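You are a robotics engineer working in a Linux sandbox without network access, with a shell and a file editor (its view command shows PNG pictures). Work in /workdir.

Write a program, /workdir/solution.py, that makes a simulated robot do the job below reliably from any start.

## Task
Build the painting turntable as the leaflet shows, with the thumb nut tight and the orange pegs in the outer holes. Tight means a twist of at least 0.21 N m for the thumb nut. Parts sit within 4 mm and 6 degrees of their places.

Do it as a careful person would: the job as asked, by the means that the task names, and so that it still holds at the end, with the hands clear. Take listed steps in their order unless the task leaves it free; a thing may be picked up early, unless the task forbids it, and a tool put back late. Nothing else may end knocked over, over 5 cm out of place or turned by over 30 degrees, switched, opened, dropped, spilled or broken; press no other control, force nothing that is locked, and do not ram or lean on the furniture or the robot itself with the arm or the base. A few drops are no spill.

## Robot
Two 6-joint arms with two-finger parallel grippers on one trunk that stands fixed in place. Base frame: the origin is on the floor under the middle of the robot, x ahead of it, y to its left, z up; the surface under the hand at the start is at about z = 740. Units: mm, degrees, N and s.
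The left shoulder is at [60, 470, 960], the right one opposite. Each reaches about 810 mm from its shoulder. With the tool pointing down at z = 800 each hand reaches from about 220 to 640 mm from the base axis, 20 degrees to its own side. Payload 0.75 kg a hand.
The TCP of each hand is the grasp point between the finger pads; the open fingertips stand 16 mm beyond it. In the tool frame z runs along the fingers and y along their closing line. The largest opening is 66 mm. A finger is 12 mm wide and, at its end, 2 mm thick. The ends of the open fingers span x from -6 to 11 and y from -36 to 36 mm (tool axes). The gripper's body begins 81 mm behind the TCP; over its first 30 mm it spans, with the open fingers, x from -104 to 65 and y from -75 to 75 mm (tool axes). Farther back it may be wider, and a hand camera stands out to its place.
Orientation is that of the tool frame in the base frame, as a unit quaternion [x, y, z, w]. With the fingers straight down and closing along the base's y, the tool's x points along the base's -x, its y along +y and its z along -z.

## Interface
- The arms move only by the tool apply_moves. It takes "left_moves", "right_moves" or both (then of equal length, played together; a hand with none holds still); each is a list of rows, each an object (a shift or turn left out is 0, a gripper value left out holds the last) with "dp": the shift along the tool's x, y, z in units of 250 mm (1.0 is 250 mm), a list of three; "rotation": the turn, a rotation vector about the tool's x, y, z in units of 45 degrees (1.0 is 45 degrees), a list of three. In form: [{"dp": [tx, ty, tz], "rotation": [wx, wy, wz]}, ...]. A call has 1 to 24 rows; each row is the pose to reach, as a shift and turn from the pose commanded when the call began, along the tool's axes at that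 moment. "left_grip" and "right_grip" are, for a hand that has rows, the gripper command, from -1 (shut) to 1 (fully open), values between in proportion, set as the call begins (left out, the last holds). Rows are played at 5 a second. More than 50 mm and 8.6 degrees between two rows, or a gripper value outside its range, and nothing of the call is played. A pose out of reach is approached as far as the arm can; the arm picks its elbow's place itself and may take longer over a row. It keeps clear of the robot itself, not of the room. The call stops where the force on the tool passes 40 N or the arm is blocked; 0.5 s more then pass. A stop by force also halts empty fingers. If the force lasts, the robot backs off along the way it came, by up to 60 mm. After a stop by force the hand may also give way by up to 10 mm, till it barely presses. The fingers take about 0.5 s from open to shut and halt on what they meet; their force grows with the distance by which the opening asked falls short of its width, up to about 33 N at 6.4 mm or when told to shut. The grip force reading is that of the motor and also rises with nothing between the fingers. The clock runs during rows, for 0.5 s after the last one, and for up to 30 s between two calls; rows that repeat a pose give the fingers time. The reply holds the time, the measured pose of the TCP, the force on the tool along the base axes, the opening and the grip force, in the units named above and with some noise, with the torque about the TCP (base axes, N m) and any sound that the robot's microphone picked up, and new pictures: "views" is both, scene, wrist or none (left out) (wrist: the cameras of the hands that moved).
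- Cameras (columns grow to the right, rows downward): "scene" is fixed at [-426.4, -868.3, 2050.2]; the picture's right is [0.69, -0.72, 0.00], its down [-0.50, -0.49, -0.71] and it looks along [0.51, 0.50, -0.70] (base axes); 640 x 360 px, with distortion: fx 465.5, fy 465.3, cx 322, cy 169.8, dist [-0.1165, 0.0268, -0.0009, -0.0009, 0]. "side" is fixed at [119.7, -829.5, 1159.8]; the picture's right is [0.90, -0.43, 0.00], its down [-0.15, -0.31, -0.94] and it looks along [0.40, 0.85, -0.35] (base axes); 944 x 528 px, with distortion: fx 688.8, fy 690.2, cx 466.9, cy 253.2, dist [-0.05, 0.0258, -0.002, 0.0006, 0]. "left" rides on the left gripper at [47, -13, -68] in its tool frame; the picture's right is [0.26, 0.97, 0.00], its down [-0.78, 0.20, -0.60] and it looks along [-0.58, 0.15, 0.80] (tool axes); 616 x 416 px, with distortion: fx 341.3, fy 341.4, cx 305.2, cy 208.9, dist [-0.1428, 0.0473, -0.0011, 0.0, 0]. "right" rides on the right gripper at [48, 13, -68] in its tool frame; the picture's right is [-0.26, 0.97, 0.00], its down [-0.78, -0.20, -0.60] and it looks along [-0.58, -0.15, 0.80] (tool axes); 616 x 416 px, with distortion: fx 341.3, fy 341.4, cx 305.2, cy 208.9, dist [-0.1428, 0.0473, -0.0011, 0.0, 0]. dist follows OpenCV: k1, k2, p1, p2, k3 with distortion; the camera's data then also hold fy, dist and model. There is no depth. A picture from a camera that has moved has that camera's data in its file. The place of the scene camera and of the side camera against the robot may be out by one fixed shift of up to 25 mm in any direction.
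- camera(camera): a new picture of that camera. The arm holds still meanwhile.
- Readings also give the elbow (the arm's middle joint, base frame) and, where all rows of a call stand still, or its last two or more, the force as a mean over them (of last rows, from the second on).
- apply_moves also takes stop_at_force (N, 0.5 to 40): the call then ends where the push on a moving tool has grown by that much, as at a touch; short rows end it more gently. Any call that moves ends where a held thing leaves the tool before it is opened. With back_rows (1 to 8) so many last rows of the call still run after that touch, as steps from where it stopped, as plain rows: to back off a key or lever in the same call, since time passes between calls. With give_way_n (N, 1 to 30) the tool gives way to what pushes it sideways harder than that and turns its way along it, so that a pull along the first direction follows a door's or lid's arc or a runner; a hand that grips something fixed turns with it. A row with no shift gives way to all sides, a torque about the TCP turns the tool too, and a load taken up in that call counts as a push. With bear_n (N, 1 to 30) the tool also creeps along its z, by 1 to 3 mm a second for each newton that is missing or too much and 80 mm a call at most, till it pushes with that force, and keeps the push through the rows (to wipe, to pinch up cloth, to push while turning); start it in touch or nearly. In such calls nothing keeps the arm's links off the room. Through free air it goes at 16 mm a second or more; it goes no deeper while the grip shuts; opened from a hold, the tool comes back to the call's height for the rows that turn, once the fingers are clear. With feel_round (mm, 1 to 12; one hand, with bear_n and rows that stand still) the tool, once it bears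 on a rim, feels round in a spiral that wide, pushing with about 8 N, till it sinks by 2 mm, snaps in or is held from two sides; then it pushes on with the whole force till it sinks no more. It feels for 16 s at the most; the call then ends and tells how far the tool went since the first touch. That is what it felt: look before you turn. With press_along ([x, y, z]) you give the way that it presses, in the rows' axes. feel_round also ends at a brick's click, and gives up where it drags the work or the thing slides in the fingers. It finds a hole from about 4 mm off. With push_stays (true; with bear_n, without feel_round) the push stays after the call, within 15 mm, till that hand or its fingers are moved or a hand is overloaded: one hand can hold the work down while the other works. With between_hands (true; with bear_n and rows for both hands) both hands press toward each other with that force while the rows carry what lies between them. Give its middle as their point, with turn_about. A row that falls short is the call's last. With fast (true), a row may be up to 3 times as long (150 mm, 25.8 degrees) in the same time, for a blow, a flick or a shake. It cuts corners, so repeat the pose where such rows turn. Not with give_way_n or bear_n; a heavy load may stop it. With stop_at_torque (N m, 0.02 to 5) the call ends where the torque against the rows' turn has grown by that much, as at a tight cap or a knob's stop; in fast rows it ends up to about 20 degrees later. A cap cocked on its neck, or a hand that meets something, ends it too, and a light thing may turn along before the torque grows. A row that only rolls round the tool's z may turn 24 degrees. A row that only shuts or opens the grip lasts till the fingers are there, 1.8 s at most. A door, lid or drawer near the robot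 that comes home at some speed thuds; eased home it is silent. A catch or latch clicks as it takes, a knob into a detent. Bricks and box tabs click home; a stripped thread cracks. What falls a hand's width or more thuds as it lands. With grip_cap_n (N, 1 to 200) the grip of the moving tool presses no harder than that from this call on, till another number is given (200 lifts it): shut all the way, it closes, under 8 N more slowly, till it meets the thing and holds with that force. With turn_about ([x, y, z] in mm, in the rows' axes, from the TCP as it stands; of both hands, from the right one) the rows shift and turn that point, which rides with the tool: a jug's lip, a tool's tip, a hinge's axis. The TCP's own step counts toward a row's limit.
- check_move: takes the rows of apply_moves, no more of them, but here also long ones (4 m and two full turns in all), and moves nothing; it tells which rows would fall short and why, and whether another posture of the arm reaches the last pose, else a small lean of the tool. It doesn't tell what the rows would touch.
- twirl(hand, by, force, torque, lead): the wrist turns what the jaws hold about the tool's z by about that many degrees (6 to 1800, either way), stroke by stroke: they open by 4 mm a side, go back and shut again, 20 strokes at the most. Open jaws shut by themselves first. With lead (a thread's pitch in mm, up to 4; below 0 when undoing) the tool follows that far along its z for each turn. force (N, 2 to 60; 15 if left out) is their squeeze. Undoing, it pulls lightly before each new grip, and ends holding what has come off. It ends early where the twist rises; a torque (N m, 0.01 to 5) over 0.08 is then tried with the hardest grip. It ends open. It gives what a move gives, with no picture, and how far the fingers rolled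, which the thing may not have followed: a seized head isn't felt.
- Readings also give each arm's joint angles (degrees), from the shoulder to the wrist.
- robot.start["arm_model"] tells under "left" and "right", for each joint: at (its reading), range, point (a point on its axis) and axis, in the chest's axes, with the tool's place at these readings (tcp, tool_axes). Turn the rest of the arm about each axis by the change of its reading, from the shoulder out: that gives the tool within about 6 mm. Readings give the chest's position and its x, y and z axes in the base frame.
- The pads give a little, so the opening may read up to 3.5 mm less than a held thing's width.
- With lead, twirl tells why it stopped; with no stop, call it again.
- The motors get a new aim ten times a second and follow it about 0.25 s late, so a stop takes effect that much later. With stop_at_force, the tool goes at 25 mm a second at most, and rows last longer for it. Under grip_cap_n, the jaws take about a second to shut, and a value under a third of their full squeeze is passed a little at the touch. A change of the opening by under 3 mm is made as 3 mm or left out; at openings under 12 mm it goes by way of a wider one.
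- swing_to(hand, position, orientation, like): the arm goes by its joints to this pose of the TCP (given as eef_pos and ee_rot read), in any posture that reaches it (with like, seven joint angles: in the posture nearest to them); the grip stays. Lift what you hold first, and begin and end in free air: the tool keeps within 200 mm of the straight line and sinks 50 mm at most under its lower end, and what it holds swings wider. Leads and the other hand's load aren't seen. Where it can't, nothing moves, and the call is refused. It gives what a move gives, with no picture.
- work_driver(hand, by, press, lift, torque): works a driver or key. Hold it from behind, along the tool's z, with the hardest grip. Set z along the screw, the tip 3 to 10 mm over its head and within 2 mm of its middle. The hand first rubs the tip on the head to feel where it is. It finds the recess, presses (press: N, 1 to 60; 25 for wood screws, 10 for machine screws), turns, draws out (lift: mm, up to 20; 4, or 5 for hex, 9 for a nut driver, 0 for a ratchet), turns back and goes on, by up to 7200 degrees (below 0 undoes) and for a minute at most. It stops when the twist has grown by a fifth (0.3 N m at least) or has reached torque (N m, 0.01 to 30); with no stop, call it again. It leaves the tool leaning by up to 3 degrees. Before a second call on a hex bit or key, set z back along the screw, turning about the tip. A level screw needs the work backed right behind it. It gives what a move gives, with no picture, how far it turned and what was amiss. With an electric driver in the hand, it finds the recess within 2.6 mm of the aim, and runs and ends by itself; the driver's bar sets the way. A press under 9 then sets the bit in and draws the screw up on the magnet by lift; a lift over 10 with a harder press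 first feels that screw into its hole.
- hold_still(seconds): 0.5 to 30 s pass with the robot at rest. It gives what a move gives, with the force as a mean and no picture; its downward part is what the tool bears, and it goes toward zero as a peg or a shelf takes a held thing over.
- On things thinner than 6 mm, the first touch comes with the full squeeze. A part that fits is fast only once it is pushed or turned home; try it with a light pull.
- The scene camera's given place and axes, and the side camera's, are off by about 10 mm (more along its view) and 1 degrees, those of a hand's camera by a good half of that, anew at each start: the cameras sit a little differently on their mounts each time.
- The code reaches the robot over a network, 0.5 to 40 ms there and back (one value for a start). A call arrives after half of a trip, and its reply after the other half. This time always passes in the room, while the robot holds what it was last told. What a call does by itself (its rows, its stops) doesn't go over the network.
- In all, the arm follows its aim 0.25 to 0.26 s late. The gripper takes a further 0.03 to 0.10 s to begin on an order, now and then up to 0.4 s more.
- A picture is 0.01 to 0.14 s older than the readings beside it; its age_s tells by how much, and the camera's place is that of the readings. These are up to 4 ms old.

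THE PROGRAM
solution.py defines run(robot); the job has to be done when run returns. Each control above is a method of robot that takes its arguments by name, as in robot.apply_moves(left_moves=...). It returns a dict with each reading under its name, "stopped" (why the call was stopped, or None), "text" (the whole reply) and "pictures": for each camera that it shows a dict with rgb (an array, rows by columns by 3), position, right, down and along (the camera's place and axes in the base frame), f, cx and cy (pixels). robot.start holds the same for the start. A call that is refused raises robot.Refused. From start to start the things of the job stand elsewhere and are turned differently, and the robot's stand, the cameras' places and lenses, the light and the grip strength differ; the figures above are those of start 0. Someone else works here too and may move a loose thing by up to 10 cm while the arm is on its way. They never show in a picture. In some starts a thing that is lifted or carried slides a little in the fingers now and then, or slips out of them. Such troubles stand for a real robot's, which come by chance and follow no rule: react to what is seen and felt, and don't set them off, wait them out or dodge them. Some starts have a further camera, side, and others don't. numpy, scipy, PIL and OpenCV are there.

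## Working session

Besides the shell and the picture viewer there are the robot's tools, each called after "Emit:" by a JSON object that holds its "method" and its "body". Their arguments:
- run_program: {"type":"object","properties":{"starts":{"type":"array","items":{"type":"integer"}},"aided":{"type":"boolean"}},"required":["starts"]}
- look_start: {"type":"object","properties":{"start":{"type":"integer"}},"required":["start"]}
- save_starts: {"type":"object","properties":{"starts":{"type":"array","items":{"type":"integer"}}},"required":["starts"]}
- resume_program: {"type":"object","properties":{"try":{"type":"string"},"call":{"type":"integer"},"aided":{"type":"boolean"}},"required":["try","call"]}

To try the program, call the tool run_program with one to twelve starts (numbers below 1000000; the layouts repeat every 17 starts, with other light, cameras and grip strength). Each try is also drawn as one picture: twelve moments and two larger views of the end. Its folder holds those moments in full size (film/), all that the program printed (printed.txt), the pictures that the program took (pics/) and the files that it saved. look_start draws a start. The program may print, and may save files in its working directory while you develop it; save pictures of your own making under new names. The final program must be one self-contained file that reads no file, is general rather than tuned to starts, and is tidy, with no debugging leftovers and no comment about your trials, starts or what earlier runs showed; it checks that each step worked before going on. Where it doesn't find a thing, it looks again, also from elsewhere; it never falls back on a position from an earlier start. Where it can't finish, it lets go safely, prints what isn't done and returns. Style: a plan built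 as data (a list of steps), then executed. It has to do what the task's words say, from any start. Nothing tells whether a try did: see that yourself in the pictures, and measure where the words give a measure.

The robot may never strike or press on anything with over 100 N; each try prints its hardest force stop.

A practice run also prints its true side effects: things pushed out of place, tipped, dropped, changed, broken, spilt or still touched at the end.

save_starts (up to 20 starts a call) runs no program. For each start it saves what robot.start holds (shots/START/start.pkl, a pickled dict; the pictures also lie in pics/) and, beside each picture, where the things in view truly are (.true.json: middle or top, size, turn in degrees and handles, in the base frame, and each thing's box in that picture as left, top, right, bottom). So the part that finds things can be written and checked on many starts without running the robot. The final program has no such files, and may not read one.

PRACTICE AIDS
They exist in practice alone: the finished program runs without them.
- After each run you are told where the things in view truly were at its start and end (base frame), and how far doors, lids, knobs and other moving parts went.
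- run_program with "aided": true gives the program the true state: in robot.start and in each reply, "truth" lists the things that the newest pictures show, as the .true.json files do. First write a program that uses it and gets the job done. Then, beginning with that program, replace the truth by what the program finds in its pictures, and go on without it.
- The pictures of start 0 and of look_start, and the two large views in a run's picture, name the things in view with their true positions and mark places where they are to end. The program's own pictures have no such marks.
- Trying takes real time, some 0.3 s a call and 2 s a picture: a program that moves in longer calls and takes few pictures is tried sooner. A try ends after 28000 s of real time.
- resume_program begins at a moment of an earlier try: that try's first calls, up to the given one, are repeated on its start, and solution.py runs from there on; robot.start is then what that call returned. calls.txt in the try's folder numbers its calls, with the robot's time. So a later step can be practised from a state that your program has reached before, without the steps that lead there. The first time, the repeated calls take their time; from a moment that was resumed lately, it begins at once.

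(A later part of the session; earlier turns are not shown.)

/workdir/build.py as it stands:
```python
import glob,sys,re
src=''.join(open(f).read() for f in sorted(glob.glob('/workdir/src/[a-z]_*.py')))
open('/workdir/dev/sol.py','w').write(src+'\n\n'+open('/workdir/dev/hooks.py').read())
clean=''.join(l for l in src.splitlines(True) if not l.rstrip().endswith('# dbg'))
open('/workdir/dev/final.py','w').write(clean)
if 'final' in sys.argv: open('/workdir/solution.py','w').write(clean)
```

```bash
cd /workdir && cat src/i_fitting.py src/j_plan.py
```

```text
# ---------------------------------------------------------------- building

TRIES = 5
HELD_YAW = 105.0
HOPS = [(*(0.8 * np.sqrt(n) * np.array([np.cos(2.4 * n), np.sin(2.4 * n)])), 0) for n in range(10)]
SEATED = [1.5, 1.5, 2.0, 2.0, 2.0, 3.0]
SNUG, TIGHT = 0.14, 0.40    # N m as the wrist reads them, with its own friction


@dataclass(eq=False)
class Seat:
    """Where a part belongs."""
    part: Shape
    pose: np.ndarray   # in the axes of the base or, for what the hub carries, of the hub
    mouth: float       # how far above its place it begins to enter
    tilts: tuple = TILTS

    @property
    def on_hub(self):
        return self.part in TURNING[1:]


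class Builder(Preparer):
    """Fits the parts."""

    watch = None          # while the right camera watches the left hand: the correction of its pose
    offset = np.eye(4)    # how far the present seat seems out of its place to the hand above it

    def posts_of(self, seat):
        point = put(self.bench.base.pose, at(seat.pose))
        return sorted(self.bench.fitted(POST), key=lambda post: norm(at(post.pose) - point))[:2]

    def place_of(self, seat):
        frame = self.bench.fitted(HUB)[0] if seat.on_hub else self.bench.base
        place = frame.pose @ seat.pose
        if seat.part is PANEL:
            a, b = [put(inv(place) @ post.pose, UP * POST_HEIGHT) * (1, 1, 0) for post in self.posts_of(seat)]
            place = place @ shift(*(a + b) / 2) @ turn('z', wrap(bearing_of(b - a), 180))
        return place

    def fetch(self, arm, seat):
        """Takes a part for a seat, by way of a free spot if need be."""
        things = [thing for thing in self.bench.loose(seat.part) if thing.pose[2, 2] * seat.pose[2, 2] > -0.5]
        if not things:
            raise Trouble('no %s is found' % seat.part.name)
        thing = min(things, key=lambda thing: norm(at(thing.pose) - arm.shoulder))
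        task = [self.place_of(seat) @ same for same in thing.kind.alike], seat.tilts, seat.mouth + 22
        if self.choose_grasp(arm, thing, *task) is None:
            spots = [spot for spot in self.free_places(arm, thing)[::2]
                     if self.choose_grasp(arm, Thing(thing.shape, spot), *task)]
            self.move_aside(arm, thing, spots)
        self.take(arm, thing, *task)

    def see_host(self, arm, seat, picture):
        """Measures what the load goes onto; returns how far the seat seems out of its place."""
        parts = self.bench.standing()
        if seat.on_hub and self.bench.fitted(CROSS_ARM):
            parts = self.bench.turning()
            self.see_cross(picture, 8, self.hiding(arm, *parts))
        return self.offset_of(joined(parts), picture, self.hiding(arm, *parts), self.place_of(seat))

    def offset_of(self, host, picture, others, place):
        """How far a thing that is known to stand fast seems shifted in a picture, near a place."""
        pivot = shift(*at(place))
        fit = refine([(picture, host.shape)], host.pose, [1.5, 1.5, 0.6, 0.2, 0.2, 0.4], others, pivot, 2.0)
        note('  host', host.shape.name, fit, 'change', step_of(inv(pivot) @ fit.pose @ inv(host.pose) @ pivot))  # dbg
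        snap('host', picture, [(host.shape, fit.pose)], others)  # dbg
        return fit.pose @ inv(host.pose) if fit.good(0.45, 0.02, 0.2) else np.eye(4)

    def check_load(self, arm, picture):
        """Measures the load in the arm's own picture and, while the other watches, in that one's too."""
        pictures = [picture]
        if self.watch is not None:
            pictures.append(self.other(arm).look())
            pictures[1].pose = self.offset @ self.watch @ pictures[1].pose
        self.see_load(arm, pictures)

    def line_up(self, arm, seat, same):
        """Measures the load and its seat; returns the pose that the load must get."""
        picture = arm.look()
        self.offset = self.see_host(arm, seat, picture)
        self.check_load(arm, picture)
        return self.offset @ self.place_of(seat) @ same

    def height(self, arm, place):
        """How far the load is above its place."""
        feet = arm.load.thing.kind.feet
        return (put(arm.pose @ arm.load.pose, feet) - put(place, feet))[:, 2].max()

    def enter(self, arm, seat, place):
        """Leads the load into the mouth of its seat."""
        tool, feet = place @ inv(arm.load.pose), put(arm.load.pose, KINDS[seat.part].feet)
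        arm.settle(lifted(tool, seat.mouth + 6), 0.5, feet)
        start = self.height(arm, place)
        note('  above', arm.miss(tool, feet).round(1).tolist())  # dbg
        arm.sink(tool, np.linspace(start, seat.mouth - 8, 5))
        if self.height(arm, place) > seat.mouth - 5 and arm.force[2] < 6:
            arm.sink(tool, np.linspace(seat.mouth - 8, seat.mouth - 12, 3))
        self.check_load(arm, arm.look())
        note('  entered to', self.height(arm, place), 'of', seat.mouth, inv(place) @ arm.pose @ arm.load.pose, arm.force)  # dbg
        return self.height(arm, place) < seat.mouth - 4.5

    def lower(self, arm, seat, place):
        """Pushes the load down until it goes no further; tells whether it is then home."""
        tool, aim = place @ inv(arm.load.pose), self.height(arm, place)
        arm.steer(lifted(tool, aim - 3))
        aim -= 3
        while aim > -10 and self.height(arm, place) < aim + 6:
            step = np.clip(aim / 2, 4, 18)
            arm.sink(tool, np.linspace(aim, aim - step, 4))
            aim -= step
        self.check_load(arm, arm.look())
        left = self.height(arm, place)
        note('  lowered to', left, 'aim', aim, inv(place) @ arm.pose @ arm.load.pose, arm.force)  # dbg
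        arm.sink(tool, np.linspace(aim, left - 1, 3))
        return left < 2.5

    def insert(self, arm, seat, same):
        self.travel(arm, lifted(self.place_of(seat) @ same @ inv(arm.load.pose), seat.mouth + 20))
        if seat.part is PANEL:
            self.start_watch(arm, self.place_of(seat))
        for hop in HOPS:
            place = shift(*hop) @ self.line_up(arm, seat, same)
            if self.enter(arm, seat, place) and self.lower(arm, seat, place):
                return
            self.rise(arm, seat.mouth + 22 - self.height(arm, place))
        raise Trouble('the %s does not go in' % seat.part.name)

    def seems_seated(self, thing, pictures):
        others = self.bench.solids(thing)
        pose, _ = seek(thing.shape, [thing.pose], pictures, grid(x=(2, 1), y=(2, 1)), 1.0, others)
        fit = refine([(picture, thing.shape) for picture in pictures], pose, SEATED, others, reach=1.5)
        off = step_of(inv(thing.pose) @ fit.pose)
        note('fitted', thing.shape.name, fit, 'off', off.round(1))  # dbg
        snap('fitted ' + thing.shape.name, pictures[-1], [(thing.shape, fit.pose)], others)  # dbg
        return fit.sure(0.1) and np.abs(off[1:3]).max() < 3.5 and norm(off[3:5]) < 5

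    def check_seated(self, arm, thing):
        """Looks at a part that has been let go, from further sides if it does not seem right."""
        if not self.seems_seated(thing, [arm.look()]):
            views = self.views_of(arm, thing.middle, 190)
            if not any(self.seems_seated(thing, [self.look_from(arm, pose)]) for pose in views):
                self.lose(thing)

    def fit(self, seat):
        kind = KINDS[seat.part]
        arm = self.use(kind.side)
        if seat.on_hub:
            self.look_at_cross(arm)
        if seat.part is PANEL:
            self.look_at_posts(arm, self.posts_of(seat))
        self.fetch(arm, seat)
        thing = arm.load.thing
        place, opening = self.best_place(arm, [self.place_of(seat) @ same for same in kind.alike], seat.mouth + 22)
        self.insert(arm, seat, inv(self.place_of(seat)) @ place)
        self.watch = None
        self.let_go(arm, opening)
        thing.pose, thing.fitted = self.place_of(seat), True
        self.check_seated(arm, thing)

    # -- the panels

    def start_watch(self, holder, place):
        """A hand's camera sees little of the panel that it holds, so the other one watches."""
        arm, frame = self.other(holder), joined(self.bench.standing())
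        arm.grip(WIDEST)
        azimuths = sorted(range(30, 136, 5), key=lambda azimuth: abs(wrap(azimuth - 90 - yaw_of(place), 180)))
        views = (view_pose(arm, at(place) + UP * 195, azimuth, slant, distance, 0)
                 for azimuth in azimuths for distance, slant in ((260, 62), (290, 62), (270, 55)))
        pose = next((pose for pose in views if at(pose)[0] > 250 and self.suits(arm, pose)), None)
        if pose is None:
            raise Trouble('there is no view of the panel')
        picture, others = self.look_from(arm, pose), self.hiding(holder, *self.bench.standing())
        fit = refine([(picture, frame.shape)], frame.pose, [2, 2, 2, 0.4, 0.4, 0.4], others, place, 2.5)
        note('  watch', pose, fit, step_of(inv(place) @ fit.pose @ inv(frame.pose) @ place))  # dbg
        snap('watch', picture, [(frame.shape, fit.pose)], others)  # dbg
        self.watch = frame.pose @ inv(fit.pose) if fit.good(seen=0.1) else np.eye(4)

    def look_at_posts(self, arm, posts):
        """Measures how the posts lean in their sockets."""
        for post in posts:
            top = put(post.pose, UP * POST_HEIGHT)
            picture, others = self.look_from(arm, next(self.views_of(arm, top, 160))), self.bench.solids(post)
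            base = self.bench.base
            picture.pose = inv(self.offset_of(base, picture, self.bench.solids(base), post.pose)) @ picture.pose
            pose, _ = seek(POST, [post.pose], [picture], grid(rx=(3, 0.5), ry=(3, 0.5)), 0.8, others, post.pose)
            fit = refine([(picture, POST)], pose, [0.4, 0.4, 0.5, 2, 2, 2], others, pose, 1.5)
            note('  post', fit, 'top', put(inv(self.bench.base.pose) @ fit.pose, UP * POST_HEIGHT).round(1))  # dbg
            snap('post', picture, [(POST, fit.pose)], others)  # dbg
            if fit.good():
                post.pose = fit.pose

    # -- the cross and its nut

    def see_cross(self, picture, swing, others):
        """Measures how the hub is turned, with all that it carries."""
        cross, axis = joined(self.bench.turning()), self.bench.base.pose
        turned = [axis @ turn('z', angle) @ inv(axis) @ cross.pose for angle in spread(swing, 4)]
        pose, _ = seek(cross.shape, turned, [picture], grid(rz=(2, 0.7), x=(2, 1), y=(2, 1)), 1.0, others, axis)
        fit = refine([(picture, cross.shape)], pose, [1, 1, 1, 0.3, 0.3, 3], others, axis, 1.5)
        note('  cross', fit, 'spin', wrap(yaw_of(fit.pose) - yaw_of(cross.pose)))  # dbg
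        snap('cross', picture, [(cross.shape, fit.pose)], others)  # dbg
        if fit.good(0.5, 0.05):
            self.bench.spin(wrap(yaw_of(fit.pose) - yaw_of(cross.pose)))
        return fit.good(0.5, 0.05)

    def look_at_cross(self, arm):
        arm.grip(WIDEST)
        for pose in self.views_of(arm, put(self.bench.base.pose, UP * 40), 200):
            if self.see_cross(self.look_from(arm, pose), 44, self.bench.solids(*self.bench.turning())):
                return
        raise Trouble('the hub is not seen')

    def turn_cross(self, yaw, within):
        """Turns the cross until one of its arms points this way."""
        arm, upper, axis = self.use('right'), self.bench.fitted(CROSS_ARM)[-1], self.bench.base.pose
        for _ in range(4):
            self.look_at_cross(arm)
            angle = wrap(yaw - yaw_of(upper.pose), 90)
            if abs(angle) < within:
                return
            swings = [axis @ turn('z', share * angle) @ inv(axis) for share in np.linspace(0, 1, 5)]
            grasp = self.choose_grasp(arm, upper, [swings[-1] @ upper.pose @ same for same in CROSS_ARMS.alike])
            tool = lifted(grasp.tool, 3)
            arm.grip(grasp.opening)
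            self.travel(arm, lifted(tool, 45))
            arm.settle(lifted(tool, 25), 1.0)
            arm.peck(tool, 15)
            arm.grip(0)
            for swing in swings[1:]:
                arm.steer(swing @ tool, 0.3)
            self.bench.spin(angle)
            self.let_go(arm, grasp.opening)
        raise Trouble('the cross does not turn')

    def square_cross(self):
        self.turn_cross(yaw_of(self.bench.base.pose), 2.0)

    def hold_cross(self):
        """The left hand takes the end of a cross arm, so that the hub cannot turn."""
        self.turn_cross(HELD_YAW, 6.0)
        arm, hub = self.use('left'), self.bench.fitted(HUB)[0]
        end = hub.pose @ turn('z', 90 * round((HELD_YAW - yaw_of(hub.pose)) / 90)) @ shift(z=HUB_BODY)
        tool = end @ hold_at(shift(74, 0, 0), 60)
        arm.grip(44)
        self.travel(arm, lifted(tool, 47))
        arm.settle(lifted(tool, 24), 1.0)
        arm.peck(tool, 16)
        arm.grip(0)
        note('  holds', arm.width, arm.joints)  # dbg
        if abs(arm.width - CROSS_ARMS.width) > 4:
            self.let_go(arm, 44)
            raise Trouble('the left hand has missed the cross')
        self.stay(arm)

    def free_cross(self):
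        self.dismiss(self.arms['left'])
        self.let_go(self.arms['left'], 44)

    def stroke_start(self, arm, tools):
        """Of these poses, the one from which the wrist has half a turn clear of the left hand."""
        return min(tools, key=lambda tool: abs(arm.joints_for(tool, slack=200)[5] + 125))

    def start_nut(self, seat):
        """Sets the nut on the stud and turns it until a light pull does not lift it."""
        arm = self.use('right')
        self.fetch(arm, seat)
        nut, place = arm.load.thing, self.place_of(seat)
        same = inv(place) @ self.stroke_start(arm, [place @ same @ inv(arm.load.pose) for same in NUTS.alike]) @ arm.load.pose
        for hop in HOPS:
            self.travel(arm, lifted(self.place_of(seat) @ same @ inv(arm.load.pose), seat.mouth + 20))
            tool, feet = shift(*hop) @ self.line_up(arm, seat, same) @ inv(arm.load.pose), at(arm.load.pose)
            arm.settle(lifted(tool, seat.mouth + 6), 0.5, feet)
            arm.sink(tool, np.linspace(arm.miss(tool, feet)[2], seat.mouth - 5, 5))
            note('  nut rests', arm.miss(tool, feet))  # dbg
            arm.roll(180)
            before = arm.pose
            arm.steer(before, force=UP * 10)
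            rise = arm.miss(before)[2]
            note('  nut pulled', rise, arm.force)  # dbg
            arm.steer(before)
            if rise < 3:
                self.let_go(arm, 44)
                nut.pose, nut.fitted = self.place_of(seat), True
                return
            self.rise(arm, 20)
        raise Trouble('the nut does not take the thread')

    def tighten_nut(self):
        arm, nut = self.use('right'), self.bench.fitted(NUT)[0]
        tool = self.stroke_start(arm, [nut.pose @ same @ hold_at(shift(-2.4, 0, 8), 0) for same in NUTS.alike])
        for _ in range(20):
            arm.grip(44)
            self.travel(arm, lifted(tool, 22))
            arm.peck(tool, 8, learn=0.5)
            arm.grip(0)
            if abs(arm.width - NUTS.width) > 4:
                raise Trouble('the nut is not on the stud')
            turned, twists = 0.0, [0.0]
            while turned < 179 and np.mean(twists[-2:]) < TIGHT:
                angle = min(180 - turned, 30 if max(twists) < SNUG else 5)
                twists.append(arm.roll(angle))
                turned += angle
            note('  stroke', turned, np.round(twists[1:], 2), arm.width, arm.miss(tool).round(1))  # dbg
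            arm.roll(arm.joints[5] - arm.command[5])
            arm.grip(44)
            self.rise(arm, 22)
            if np.mean(twists[-2:]) >= TIGHT:
                return
        raise Trouble('the nut does not get tight')

    # -- checking the whole, and troubles

    def inspect(self):
        """Looks the finished turntable over."""
        self.square_cross()
        arm = self.use('right')
        unseen = [thing for shape in (NUT, PEG, POST, PANEL) for thing in self.bench.fitted(shape)]
        for distance in (300, 240):
            for pose in self.views_of(arm, put(self.bench.base.pose, UP * 50), distance):
                picture = self.look_from(arm, pose)
                unseen = [thing for thing in unseen if not self.seems_seated(thing, [picture])]
                if not unseen:
                    return
        raise Trouble('not seen in place: ' + ', '.join(thing.shape.name for thing in unseen))

    def free_hand(self, arm):
        """Backs off and sets down what the hand still holds."""
        if arm.load:
            arm.grip(0)
            if arm.width < 0.5 * arm.load.width:
                self.bench.things.remove(arm.load.thing)
                arm.load = None
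        if not arm.load:
            arm.grip(arm.width + 14)
        self.rise(arm, arm.free_height - at(arm.pose)[2])
        if arm.load:
            thing = arm.load.thing
            self.park(self.other(arm))
            self.see_load(arm, [arm.look()])
            self.set_down(arm, [thing.pose @ same for same in PANELS.alike] if thing.shape is PANEL
                          else self.free_places(arm, thing))

    def recover(self):
        self.watch = None
        for arm in self.arms.values():
            if not arm.station:
                self.free_hand(arm)
        for side in self.arms:
            if self.bench.loose(RACK) and self.missing(side):
                self.survey(self.use(side))

    def carry_out(self, step):
        """Tries a step until it has worked; False if it never does."""
        name, action, *details = step
        for attempt in range(TRIES):
            try:
                if attempt:
                    self.recover()
                action(self, *details)
                return True
            except (Trouble, self.robot.Refused) as trouble:
                print('Trouble in the step "%s": %s' % (name, trouble))
                note('TROUBLE', name, trouble, __import__('traceback').format_exc(limit=-4))  # dbg
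        return False

    def stand_clear(self):
        for arm in self.arms.values():
            self.dismiss(arm)
        for action, arm in itertools.product((self.free_hand, self.park), self.arms.values()):
            try:
                action(arm)
            except (Trouble, self.robot.Refused) as trouble:
                print('The %s hand is not clear: %s' % (arm.side, trouble))


# ---------------------------------------------------------------- the plan

SOCKET_DEPTH = 16.0
POST_TILTS = (0, -12, 12, -24, -36, -46)
CROSS_TOP = HUB_BODY + ARM_HEIGHT
STUD = HUB_HEIGHT - HUB_BODY
PLAN = [
    ('calibrate the hands', Builder.calibrate),
    ('find the parts', Builder.find_parts),
    ('clear the way of the base', Builder.clear_way),
    ('draw the base nearer', Builder.draw_base),
    ('measure the base', Builder.measure_base),
    ('fit the bearing', Builder.fit, Seat(BEARING, shift(), PIN_HEIGHT)),
    ('fit the hub', Builder.fit,
     Seat(HUB, shift(z=BEARING_HEIGHT) @ turn('z', HELD_YAW - WORK_YAW), PIN_HEIGHT - BEARING_HEIGHT)),
    ('fit the lower cross arm', Builder.fit, Seat(CROSS_ARM, shift(z=HUB_BODY), STUD)),
    ('fit the upper cross arm', Builder.fit, Seat(CROSS_ARM, shift(z=HUB_BODY) @ turn('z', 90) @ FLIPPED, STUD - 6)),
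    ('hold the cross', Builder.hold_cross),
    ('start the thumb nut', Builder.start_nut, Seat(NUT, shift(z=CROSS_TOP), STUD - ARM_HEIGHT, (0,))),
    ('tighten the thumb nut', Builder.tighten_nut),
    ('let go of the cross', Builder.free_cross),
    *[('fit peg %d' % number, Builder.fit, Seat(PEG, yaw @ shift(OUTER_HOLE, 0, CROSS_TOP - PEG_PIN), PEG_PIN))
      for number, yaw in enumerate(turns(360, 90), 1)],
    ('square the cross with the base', Builder.square_cross),
    *[('fit post %d' % number, Builder.fit, Seat(POST, shift(x * SOCKETS, y * SOCKETS, -SOCKET_DEPTH), SOCKET_DEPTH, POST_TILTS))
      for number, (x, y) in enumerate([(1, -1), (-1, -1), (1, 1), (-1, 1)], 1)],
    *[('fit panel %d' % number, Builder.fit,
       Seat(PANEL, turn('z', yaw) @ shift(0, -SOCKETS), POST_HEIGHT - SOCKET_DEPTH, TILTS[:7]))
      for number, yaw in enumerate([0, 90, 270, 180], 1)],
    ('look the turntable over', Builder.inspect),
]


def run(robot):
    builder = Builder(robot)
    done = len(list(itertools.takewhile(builder.carry_out, PLAN)))
    builder.stand_clear()
    if done < len(PLAN):
        print('Not done: ' + '; '.join(step[0] for step in PLAN[done:]))
    else:
        print('The turntable is built.')
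```

```bash
cd /workdir && echo '{"tries":3}' > dev/cfg.json && python3 build.py && cat solution.py
```

```text
import sys; sys.path.insert(0,'/workdir/dev')
from runner import run
```

Emit:
{"method": "run_program", "body": {"starts": [5,20,0]}}

```text
start 5: the program ran to its end; ended at 1120 s after 599 calls; force stops 0; side effects: none; picture: runs/043_start5/film.png
truly, at the start (base frame, mm): ball bearing middle [398.0, 79.0, 744.0], turned 139.0 degrees; turntable hub middle [290.0, -99.0, 764.0], turned -37.0 degrees; cross arm middle [452.0, -211.0, 746.0], turned -19.0 degrees; cross arm middle [682.0, -297.0, 746.0], turned -15.0 degrees; canvas peg middle [411.0, -319.0, 756.0], turned 104.0 degrees; grooved post middle [458.0, 407.0, 788.0], turned -81.0 degrees; splash panel middle [471.0, 308.0, 788.0], turned 11.0 degrees; canvas peg middle [418.0, -372.0, 756.0], turned -11.0 degrees; grooved post middle [624.0, 318.0, 788.0], turned -72.0 degrees; splash panel middle [478.0, 273.0, 788.0], turned 11.0 degrees; canvas peg middle [549.0, -140.0, 756.0], turned -7.0 degrees; grooved post middle [659.0, 256.0, 788.0], turned -86.0 degrees; splash panel middle [485.0, 237.0, 788.0], turned 11.0 degrees; canvas peg middle [637.0, -160.0, 756.0], turned -155.0 degrees; grooved post middle [654.0, 420.0, 788.0], turned -106.0 degrees; splash panel middle [491.0, 202.0, 788.0], turned 11.0 degrees
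truly, at the end (base frame, mm): ball bearing middle [332.0, 46.0, 772.0], turned -110.0 degrees; turntable hub middle [333.0, 46.0, 801.0], turned -78.0 degrees; cross arm middle [333.0, 45.0, 809.0], turned 104.0 degrees; cross arm middle [333.0, 45.0, 809.0], turned 12.0 degrees; canvas peg middle [411.0, -319.0, 756.0], turned 104.0 degrees; grooved post middle [458.0, 407.0, 788.0], turned -81.0 degrees; splash panel middle [471.0, 308.0, 788.0], turned 11.0 degrees; canvas peg middle [418.0, -372.0, 756.0], turned -11.0 degrees; grooved post middle [624.0, 318.0, 788.0], turned -72.0 degrees; splash panel middle [478.0, 273.0, 788.0], turned 11.0 degrees; canvas peg middle [549.0, -140.0, 756.0], turned -7.0 degrees; grooved post middle [659.0, 256.0, 788.0], turned -86.0 degrees; splash panel middle [485.0, 237.0, 788.0], turned 11.0 degrees; canvas peg middle [637.0, -160.0, 756.0], turned -155.0 degrees; grooved post middle [654.0, 420.0, 788.0], turned -106.0 degrees; splash panel middle [491.0, 202.0, 788.0], turned 11.0 degrees
Trouble in the step "fit peg 1": there is no free way for the left hand
Trouble in the step "fit peg 1": there is no free way for the left hand
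Trouble in the step "fit peg 1": there is no free way for the left hand
failed in step 13

start 20: the program ran to its end; ended at 636 s after 326 calls; force stops 0; side effects: none; picture: runs/043_start20/film.png
truly, at the start (base frame, mm): ball bearing middle [384.0, -469.0, 744.0], turned 37.0 degrees; turntable hub middle [537.0, -248.0, 764.0], turned -6.0 degrees; cross arm middle [554.0, -316.0, 746.0], turned -2.0 degrees; cross arm middle [611.0, -368.0, 746.0], turned -2.0 degrees; canvas peg middle [425.0, -310.0, 756.0], turned 44.0 degrees; grooved post middle [368.0, 333.0, 788.0], turned -104.0 degrees; splash panel middle [507.0, 270.0, 788.0], turned 15.0 degrees; canvas peg middle [548.0, -425.0, 763.0], turned -90.0 degrees; grooved post middle [584.0, 369.0, 788.0], turned -82.0 degrees; splash panel middle [517.0, 236.0, 788.0], turned 15.0 degrees; canvas peg middle [593.0, -425.0, 763.0], turned -90.0 degrees; grooved post middle [721.0, 258.0, 788.0], turned -94.0 degrees; splash panel middle [526.0, 201.0, 788.0], turned 15.0 degrees; canvas peg middle [558.0, -186.0, 756.0], turned 151.0 degrees; grooved post middle [785.0, 309.0, 788.0], turned -77.0 degrees; splash panel middle [535.0, 166.0, 788.0], turned 15.0 degrees
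truly, at the end (base frame, mm): ball bearing middle [336.0, 8.0, 772.0], turned 19.0 degrees; turntable hub middle [336.0, 8.0, 801.0], turned 19.0 degrees; cross arm middle [336.0, 9.0, 809.0], turned 110.0 degrees; cross arm middle [337.0, 9.0, 809.0], turned 20.0 degrees; canvas peg middle [425.0, -310.0, 756.0], turned 44.0 degrees; grooved post middle [368.0, 333.0, 788.0], turned -104.0 degrees; splash panel middle [507.0, 270.0, 788.0], turned 15.0 degrees; canvas peg middle [548.0, -425.0, 763.0], turned -90.0 degrees; grooved post middle [584.0, 369.0, 788.0], turned -82.0 degrees; splash panel middle [517.0, 236.0, 788.0], turned 15.0 degrees; canvas peg middle [593.0, -425.0, 763.0], turned -90.0 degrees; grooved post middle [721.0, 258.0, 788.0], turned -94.0 degrees; splash panel middle [526.0, 201.0, 788.0], turned 15.0 degrees; canvas peg middle [558.0, -186.0, 756.0], turned 151.0 degrees; grooved post middle [785.0, 309.0, 788.0], turned -77.0 degrees; splash panel middle [535.0, 166.0, 788.0], turned 15.0 degrees
Trouble in the step "hold the cross": a place is out of the reach of the left arm
Trouble in the step "hold the cross": a place is out of the reach of the left arm
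Trouble in the step "hold the cross": a place is out of the reach of the left arm
failed in step 9

start 0: the program ran to its end; ended at 1940 s after 1187 calls; force stops 0; side effects: none; picture: runs/043_start0/film.png
truly, at the start (base frame, mm): 
truly, at the end (base frame, mm): ball bearing middle [331.0, 48.0, 772.0], turned -176.0 degrees; turntable hub middle [332.0, 48.0, 801.0], turned 99.0 degrees; cross arm middle [331.0, 48.0, 809.0], turned 100.0 degrees; cross arm middle [331.0, 48.0, 809.0], turned 9.0 degrees; canvas peg middle [319.0, 118.0, 820.0], turned 3.0 degrees; grooved post middle [416.0, 379.0, 788.0], turned -101.0 degrees; splash panel middle [497.0, 308.0, 788.0], turned -26.0 degrees; canvas peg middle [260.0, 36.0, 820.0], turned -3.0 degrees; grooved post middle [510.0, 389.0, 788.0], turned -74.0 degrees; splash panel middle [481.0, 276.0, 788.0], turned -26.0 degrees; canvas peg middle [365.0, -253.0, 756.0], turned 87.0 degrees; grooved post middle [618.0, 396.0, 788.0], turned -117.0 degrees; splash panel middle [465.0, 244.0, 788.0], turned -26.0 degrees; canvas peg middle [693.0, -270.0, 756.0], turned 161.0 degrees; grooved post middle [762.0, 348.0, 788.0], turned -62.0 degrees; splash panel middle [449.0, 211.0, 788.0], turned -26.0 degrees
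Trouble in the step "tighten the thumb nut": the right arm was stopped
Trouble in the step "tighten the thumb nut": the right arm was stopped
Trouble in the step "fit peg 1": there is no free way for the left hand
Trouble in the step "fit peg 1": there is no free way for the left hand
Trouble in the step "fit peg 3": the peg does not go in
Trouble in the step "fit peg 3": the peg does not go in
Trouble in the step "fit peg 3": the peg does not go in
failed in step 15
```

```bash
cd /workdir && grep -v '      \. \|travel\| lag ' runs/043_start5/log.txt | sed -n '/step 5 /,$p' | cut -c1-220
```

```text
 193 === step 5 fit the bearing wall 242 cpu 69
 194   grasp bearing (270.4 -175.2 740.1 y-150.0 l0.0) tool (270.8 -175.3 758.6 y-15.0 l168.0) cost 8.12 opening 52
 197   see bearing [(269.0 -175.1 739.9 y-150.0 l0.0) m0.99 s1.00 t0.96] moved [-1.4  0.1 -0.2]
 201   see bearing [(269.0 -175.3 740.2 y-150.0 l0.0) m0.97 s1.00 t0.82] moved [ 0.  -0.2  0.4]
 204   shut 28.80 29.10 error [ 0.32 -0.46  0.38  0.18 -0.24  0.07]
 208   load bearing [(268.0 -174.2 779.6 y-149.8 l0.6) m1.00 s0.85 t0.41] change [-0.22 -0.12 -0.54  0.01 -0.15 -0.  ] or 0.99 [-0.1 -0.1 -0.7 -0.   0.  -0. ] width 28.80
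 210   host joined [(332.2 47.1 769.1 y-6.3 l0.1) m0.87 s0.17 t1.00] change [ 0.26  1.12  0.94  0.08 -0.1   0.08]
 210   load bearing [(331.6 45.8 812.1 y113.8 l0.8) m0.98 s0.86 t1.00] change [ 0.17 -0.01 -0.09  0.09  0.27 -0.02] or 0.98 [ 0.2 -0.  -0.1  0.1  0.3 -0. ] width 28.80
 215   above [[-0.1, -0.3, 34.7]]
 217   load bearing [(332.0 47.1 790.0 y113.5 l0.2) m0.98 s0.86 t0.99] change [ 0.   -0.   -0.01  0.06  0.01 -0.01] or 0.98 [-0.1 -0.   0.2  0.1 -0.2 -0. ] width 28.80
 217   entered to 20.88 of 29.00 (0.1 0.1 20.9 y-0.2 l0.1) [0.35 0.48 1.31]
 224   load bearing [(332.0 48.1 769.0 y113.7 l0.2) m0.82 s0.86 t0.76] change [ 0.03 -0.01 -0.12 -0.04  0.26  0.01] or 0.82 [ 0.  -0.  -0.1 -0.   0.2  0. ] width 28.80
 224   lowered to -0.17 aim -7.53 (0.9 -0.3 -0.2 y0.0 l0.2) [-3.4  -7.03 12.96]
 230 fitted bearing [(332.1 47.6 769.1 y-6.4 l0.1) m0.95 s0.89 t0.98] off [ 0.   1.6  0.9 -0.1  0.1  0. ]
 230 === step 6 fit the hub wall 300 cpu 92
 230   grasp hub (320.3 -300.0 738.1 y-161.0 l0.0) tool (325.1 -298.3 764.1 y-161.0 l168.0) cost 5.11 opening 66
 233   see hub [(323.1 -299.8 736.9 y-160.6 l0.0) m0.92 s1.00 t1.00] moved [ 2.8  0.2 -1.2]
 236   see hub [(323.4 -299.6 737.4 y-160.7 l0.0) m0.85 s1.00 t0.97] moved [0.2 0.2 0.5]
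 239   shut 57.50 28.70 error [-0.7  -0.37  0.59  0.05  0.2  -0.26]
 243   load hub [(322.4 -298.3 777.4 y-160.1 l0.5) m0.79 s0.92 t0.86] change [-0.18 -0.24 -0.96  0.1  -0.   -0.27] or 0.79 [-0.1 -0.2 -1.  -0.   0.2 -0.1] width 57.50
 246   host joined [(331.0 46.9 768.9 y-6.4 l0.1) m1.00 s0.31 t1.00] change [-0.92  0.88  0.71  0.09  0.05 -0.04]
 246   load hub [(333.9 44.9 811.1 y15.6 l1.0) m0.74 s0.92 t0.40] change [-0.24  0.03  0.   -0.14  0.1  -0.1 ] or 0.75 [-0.2  0.   0.  -0.1  0.1 -0.1] width 57.50
 249   above [[0.3, -0.1, 25.9]]
 251   load hub [(330.4 46.6 789.5 y15.6 l0.3) m0.72 s0.92 t0.39] change [ 0.01  0.01  0.01  0.02  0.09 -0.13] or 0.72 [ 0.   0.   0.   0.   0.1 -0.1] width 57.50
 251   entered to 11.63 of 20.00 (-0.6 -0.1 11.6 y0.0 l0.3) [ 0.28  0.39 -0.07]
 257   load hub [(330.8 47.1 776.3 y15.3 l0.3) m0.75 s0.92 t0.40] change [ 0.01 -0.02 -0.01 -0.05  0.07  0.18] or 0.75 [ 0.  -0.  -0.  -0.   0.1  0.2] width 57.50
 257   lowered to -1.64 aim -7.69 (-0.1 0.3 -1.6 y-0.3 l0.4) [-2.99 -5.94 10.78]
 263 fitted hub [(330.8 46.7 776.0 y105.4 l0.2) m0.81 s1.00 t0.54] off [ 1.   0.9 -1.2  0.1  0.2 -0.2]
 263 === step 7 fit the lower cross arm wall 338 cpu 101
 267   cross [(331.7 46.2 775.1 y105.2 l0.0) m0.87 s1.00 t1.00] spin -0.38
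 267   grasp cross arm (448.1 -212.6 737.0 y160.8 l0.0) tool (418.3 -202.2 755.3 y160.8 l180.0) cost 6.27 opening 44
 270   see cross arm [(449.2 -211.5 740.1 y161.1 l0.0) m0.91 s0.89 t0.89] moved [1.1 1.1 3.2]
 273   see cross arm [(448.9 -211.3 740.7 y161.1 l0.0) m0.92 s0.89 t0.84] moved [-0.4  0.2  0.5]
 276   shut 21.20 29.60 error [-1.05  0.01 -0.38 -0.11 -0.11  0.06]
 280   load cross arm [(449.5 -210.7 779.8 y160.7 l0.4) m0.91 s0.80 t0.70] change [-0.15  0.01  0.18 -0.38 -0.17 -0.09] or 0.90 [-0.1  0.   0.2 -0.4 -0.2 -0.1] width 21.20
 283   host joined [(331.9 47.1 769.0 y-6.4 l0.0) m1.00 s0.16 t1.00] change [ 0.05  1.08  0.77  0.03  0.   -0.07]
 283   load cross arm [(333.8 46.6 842.4 y-74.7 l0.6) m0.93 s0.79 t0.66] change [-0.52 -0.05  0.4  -0.05 -0.08 -0.01] or 0.93 [-0.5 -0.   0.4 -0.  -0.1 -0. ] width 21.20
 285   above [[0.3, 0.1, 27.6]]
 287   load cross arm [(331.7 46.8 817.6 y-74.6 l0.2) m0.91 s0.80 t0.67] change [-0.03  0.01 -0.07 -0.06  0.05  0.02] or 0.91 [-0.2 -0.   0.  -0.1  0.   0. ] width 21.20
 287   entered to 13.69 of 22.00 (0.2 -0.3 13.7 y0.2 l0.2) [0.85 1.02 1.91]
 293   load cross arm [(332.0 47.8 804.3 y-74.5 l1.4) m0.90 s0.79 t0.63] change [-0.07 -0.02 -0.06  0.06 -0.93 -0.17] or 0.91 [-0.8 -0.   0.   0.  -0.8 -0.2] width 21.20
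 293   lowered to 0.38 aim -6.66 (-0.7 0.3 0.4 y0.3 l1.4) [ 0.07 -1.31 11.24]
 299 fitted cross arm [(332.1 47.3 804.6 y105.6 l0.7) m0.92 s0.87 t0.86] off [ 1.2 -0.6  1.4 -0.6 -0.3  0.3]
 299 === step 8 fit the upper cross arm wall 376 cpu 107
 303   cross [(331.9 47.0 777.0 y105.7 l0.1) m0.82 s1.00 t1.00] spin 0.50
 303   grasp cross arm (678.4 -299.9 751.4 y164.9 l180.0) tool (645.2 -291.0 758.9 y164.9 l168.0) cost 8.08 opening 44
 306   see cross arm [(678.6 -298.6 752.8 y165.0 l180.0) m0.95 s0.84 t0.42] moved [0.2 1.3 1.4]
 309   see cross arm [(678.7 -298.6 752.6 y164.9 l180.0) m0.95 s0.85 t0.42] moved [ 0.1  0.  -0.2]
 312   shut 21.20 28.80 error [-2.69  1.63 -2.04 -0.23 -0.67  0.11]
 316   load cross arm [(678.9 -297.9 786.3 y165.1 l180.0) m0.93 s0.77 t0.37] change [ 0.17  0.04  0.28 -0.42  0.48 -0.24] or 0.93 [-0.   0.   0.3 -0.4  0.5 -0.2] width 21.20
 318   cross [(333.1 47.6 777.9 y105.7 l0.2) m0.83 s0.31 t1.00] spin -0.01
 318   host joined [(333.0 47.6 777.9 y105.7 l0.1) m0.83 s0.31 t1.00] change [ 1.13  1.49  0.72  0.14  0.01 -0.05]
 318   load cross arm [(334.3 44.7 854.2 y-164.0 l178.9) m0.90 s0.78 t0.09] change [-0.42 -0.06  0.52 -0.08 -0.08  0.05] or 0.92 [-2.1 -0.1  0.9 -0.1  0.1  0.1] width 21.20
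 321   above [[-0.3, 0.3, 22.3]]
 324   load cross arm [(332.2 47.2 818.6 y-165.3 l179.1) m0.58 s0.78 t0.00] change [-0.32  0.1   0.65 -0.3  -0.27  1.16] or 0.90 [-0.3  0.1 -0.4 -0.3 -5.3  1.2] width 21.20
 324   entered to 6.96 of 16.00 (1.9 -0.1 -7.0 y1.0 l5.4) [0.35 0.48 1.57]
 329   load cross arm [(333.2 48.4 816.5 y-165.1 l179.0) m0.89 s0.79 t0.05] change [-0.97 -0.02 -0.01 -0.25 -0.65  0.31] or 0.88 [-0.2 -0.  -0.2 -0.2 -0.8  0.3] width 21.20
 329   lowered to 0.63 aim -8.04 (-0.4 0.8 -0.6 y0.8 l0.9) [-5.17 -7.63 10.77]
 335 fitted cross arm [(333.9 47.1 815.8 y-165.1 l179.7) m0.96 s0.79 t0.23] off [-2.2  0.5 -0.7 -0.1  0.3  0.9]
 335 === step 9 hold the cross wall 419 cpu 114
 338   cross [(332.7 46.3 777.0 y105.0 l0.1) m0.82 s0.91 t1.00] spin -0.75
 346   holds 21.20 [ -40.57   26.69  137.98 -135.95   46.81  -11.65]
 346 === step 10 start the thumb nut wall 432 cpu 116
 346   grasp thumb nut (690.7 -202.9 739.2 y2.7 l0.0) tool (683.9 -207.3 760.4 y-147.3 l144.0) cost 10.04 opening 53
 349   see thumb nut [(693.1 -201.9 740.5 y9.4 l0.0) m0.88 s1.00 t0.93] moved [2.4 1.1 1.3]
 352   see thumb nut [(692.6 -202.0 741.0 y9.1 l0.0) m0.84 s1.00 t0.93] moved [-0.5 -0.1  0.5]
 355   shut 29.90 29.00 error [ 1.67 -0.04  1.04  0.03  0.51  0.11]
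 359   load thumb nut [(690.2 -201.1 772.6 y9.0 l0.7) m0.07 s0.73 t0.94] change [ 0.3  -0.02  0.13  0.01  0.09 -0.  ] or 0.47 [-4.5 -0.2  4.5 -0.  -2.2  0.1] width 29.90
 369   see thumb nut [(364.8 -221.1 741.0 y-60.0 l0.0) m0.68 s0.93 t0.85] moved [-5.2  3.9  1. ]
 369   grasp thumb nut (364.8 -221.1 741.0 y-60.0 l0.0) tool (364.8 -221.1 760.8 y-150.0 l180.0) cost 10.74 opening 53
 372   see thumb nut [(364.7 -220.5 740.8 y-58.9 l0.0) m0.82 s1.00 t0.75] moved [-0.2  0.6 -0.3]
 375   see thumb nut [(364.6 -220.4 740.9 y-59.3 l0.0) m0.74 s1.00 t0.77] moved [-0.   0.1  0.2]
 378   shut 29.90 29.30 error [ 0.44 -0.17 -0.16  0.22 -0.13 -0.06]
 382   load thumb nut [(366.1 -218.1 780.6 y-59.6 l0.5) m0.47 s0.69 t0.91] change [-1.01 -0.07 -0.25  0.09  0.27 -0.01] or 0.52 [-2.2 -0.1  1.3  0.1 -2.2  0. ] width 29.90
 385   cross [(332.1 45.6 778.1 y105.1 l0.1) m0.60 s0.60 t1.00] spin 0.14
 385   host joined [(332.1 45.6 778.1 y105.1 l0.1) m0.60 s0.60 t1.00] change [ 0.12 -0.36  0.89 -0.03 -0.05  0.  ]
 385   load thumb nut [(333.2 43.4 831.3 y104.6 l1.6) m0.63 s0.70 t0.92] change [-0.17 -0.04  0.19  0.01 -0.75 -0.01] or 0.64 [-0.7 -0.1  0.9  0.  -2.   0. ] width 29.90
 391   nut rests [ 1.21  1.8  10.47]
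 393   nut pulled 13.42 [ 1.4  3.  -2.4]
 398   cross [(332.2 45.7 778.2 y105.1 l0.2) m0.70 s0.61 t1.00] spin -0.04
 398   host joined [(332.2 45.7 778.1 y105.1 l0.1) m0.71 s0.61 t1.00] change [ 0.25 -0.26  0.92 -0.13  0.   -0.01]
 398   load thumb nut [(332.1 45.4 843.4 y104.7 l0.8) m0.33 s0.68 t0.95] change [ 0.58  0.04  0.1   0.11 -0.48 -0.02] or 0.62 [-0.8 -0.2  4.9  0.   0.8  0.1] width 29.90
 404   nut rests [-0.1  -0.91  9.24]
 406   nut pulled 2.39 [ 3.4  6.4 -0.6]
 410 === step 11 tighten the thumb nut wall 632 cpu 137
 420   stroke 180.00 [0.05 0.07 0.04 0.08 0.07 0.09] 29.90 [-4.3 -0.6 -2. ]
 434   stroke 180.00 [0.07 0.06 0.07 0.06 0.05 0.07] 30.10 [-4.3 -0.7  0.4]
 448   stroke 180.00 [0.06 0.05 0.05 0.06 0.06 0.05] 30.10 [-4.8 -1.3 -0.2]
 462   stroke 180.00 [0.05 0.03 0.06 0.07 0.07 0.07] 30.10 [-4.9 -1.3 -0.6]
 476   stroke 180.00 [0.08 0.04 0.06 0.07 0.03 0.05] 30.10 [-4.7 -1.1  1.8]
 490   stroke 180.00 [0.05 0.06 0.08 0.08 0.08 0.06] 30.10 [-4.5 -1.1  0.6]
 504   stroke 180.00 [0.05 0.05 0.05 0.05 0.04 0.06] 30.60 [-4.7 -1.   1.6]
 518   stroke 180.00 [0.04 0.06 0.05 0.08 0.04 0.03] 30.60 [-4.4 -0.7  1.2]
 532   stroke 180.00 [0.07 0.02 0.03 0.08 0.05 0.07] 30.60 [-4.3 -0.7  1.8]
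 546   stroke 180.00 [0.04 0.04 0.02 0.07 0.04 0.09] 30.60 [-5.  -1.3  2.2]
 560   stroke 180.00 [0.05 0.05 0.05 0.05 0.06 0.06] 30.60 [-4. -1.  1.]
 577   stroke 70.00 [0.23 0.31 0.38 0.36 0.32 0.23 0.16 0.44 0.53] 30.10 [-4.   1.1  0.6]
 581 === step 12 let go of the cross wall 995 cpu 147
 585 === step 13 fit peg 1 wall 998 cpu 147
 585 TROUBLE fit peg 1 there is no free way for the left hand Traceback (most recent call last):
  File "/workdir/dev/sol.py", line 1826, in fit
    arm = self.use(kind.side)
  File "/workdir/dev/sol.py", line 1315, in use
    self.park(self.other(arm))
    ~~~~~~~~~^^^^^^^^^^^^^^^^^
  File "/workdir/dev/sol.py", line 1311, in park
    ~~~~~~~~~~~^^^^^^^^^^^^^^^^^^^^^^^^^^
    raise Trouble('there is no free way for the %s hand' % arm.side)
sol.Trouble: there is no free way for the left hand

 589 TROUBLE fit peg 1 there is no free way for the left hand Traceback (most recent call last):
  File "/workdir/dev/sol.py", line 1826, in fit
    arm = self.use(kind.side)
  File "/workdir/dev/sol.py", line 1315, in use
    self.park(self.other(arm))
    ~~~~~~~~~^^^^^^^^^^^^^^^^^
  File "/workdir/dev/sol.py", line 1311, in park
    ~~~~~~~~~~~^^^^^^^^^^^^^^^^^^^^^^^^^^
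    raise Trouble('there is no free way for the %s hand' % arm.side)
sol.Trouble: there is no free way for the left hand

 593 TROUBLE fit peg 1 there is no free way for the left hand Traceback (most recent call last):
  File "/workdir/dev/sol.py", line 1826, in fit
    arm = self.use(kind.side)
  File "/workdir/dev/sol.py", line 1315, in use
    self.park(self.other(arm))
    ~~~~~~~~~^^^^^^^^^^^^^^^^^
  File "/workdir/dev/sol.py", line 1311, in park
    ~~~~~~~~~~~^^^^^^^^^^^^^^^^^^^^^^^^^^
    raise Trouble('there is no free way for the %s hand' % arm.side)
sol.Trouble: there is no free way for the left hand
```

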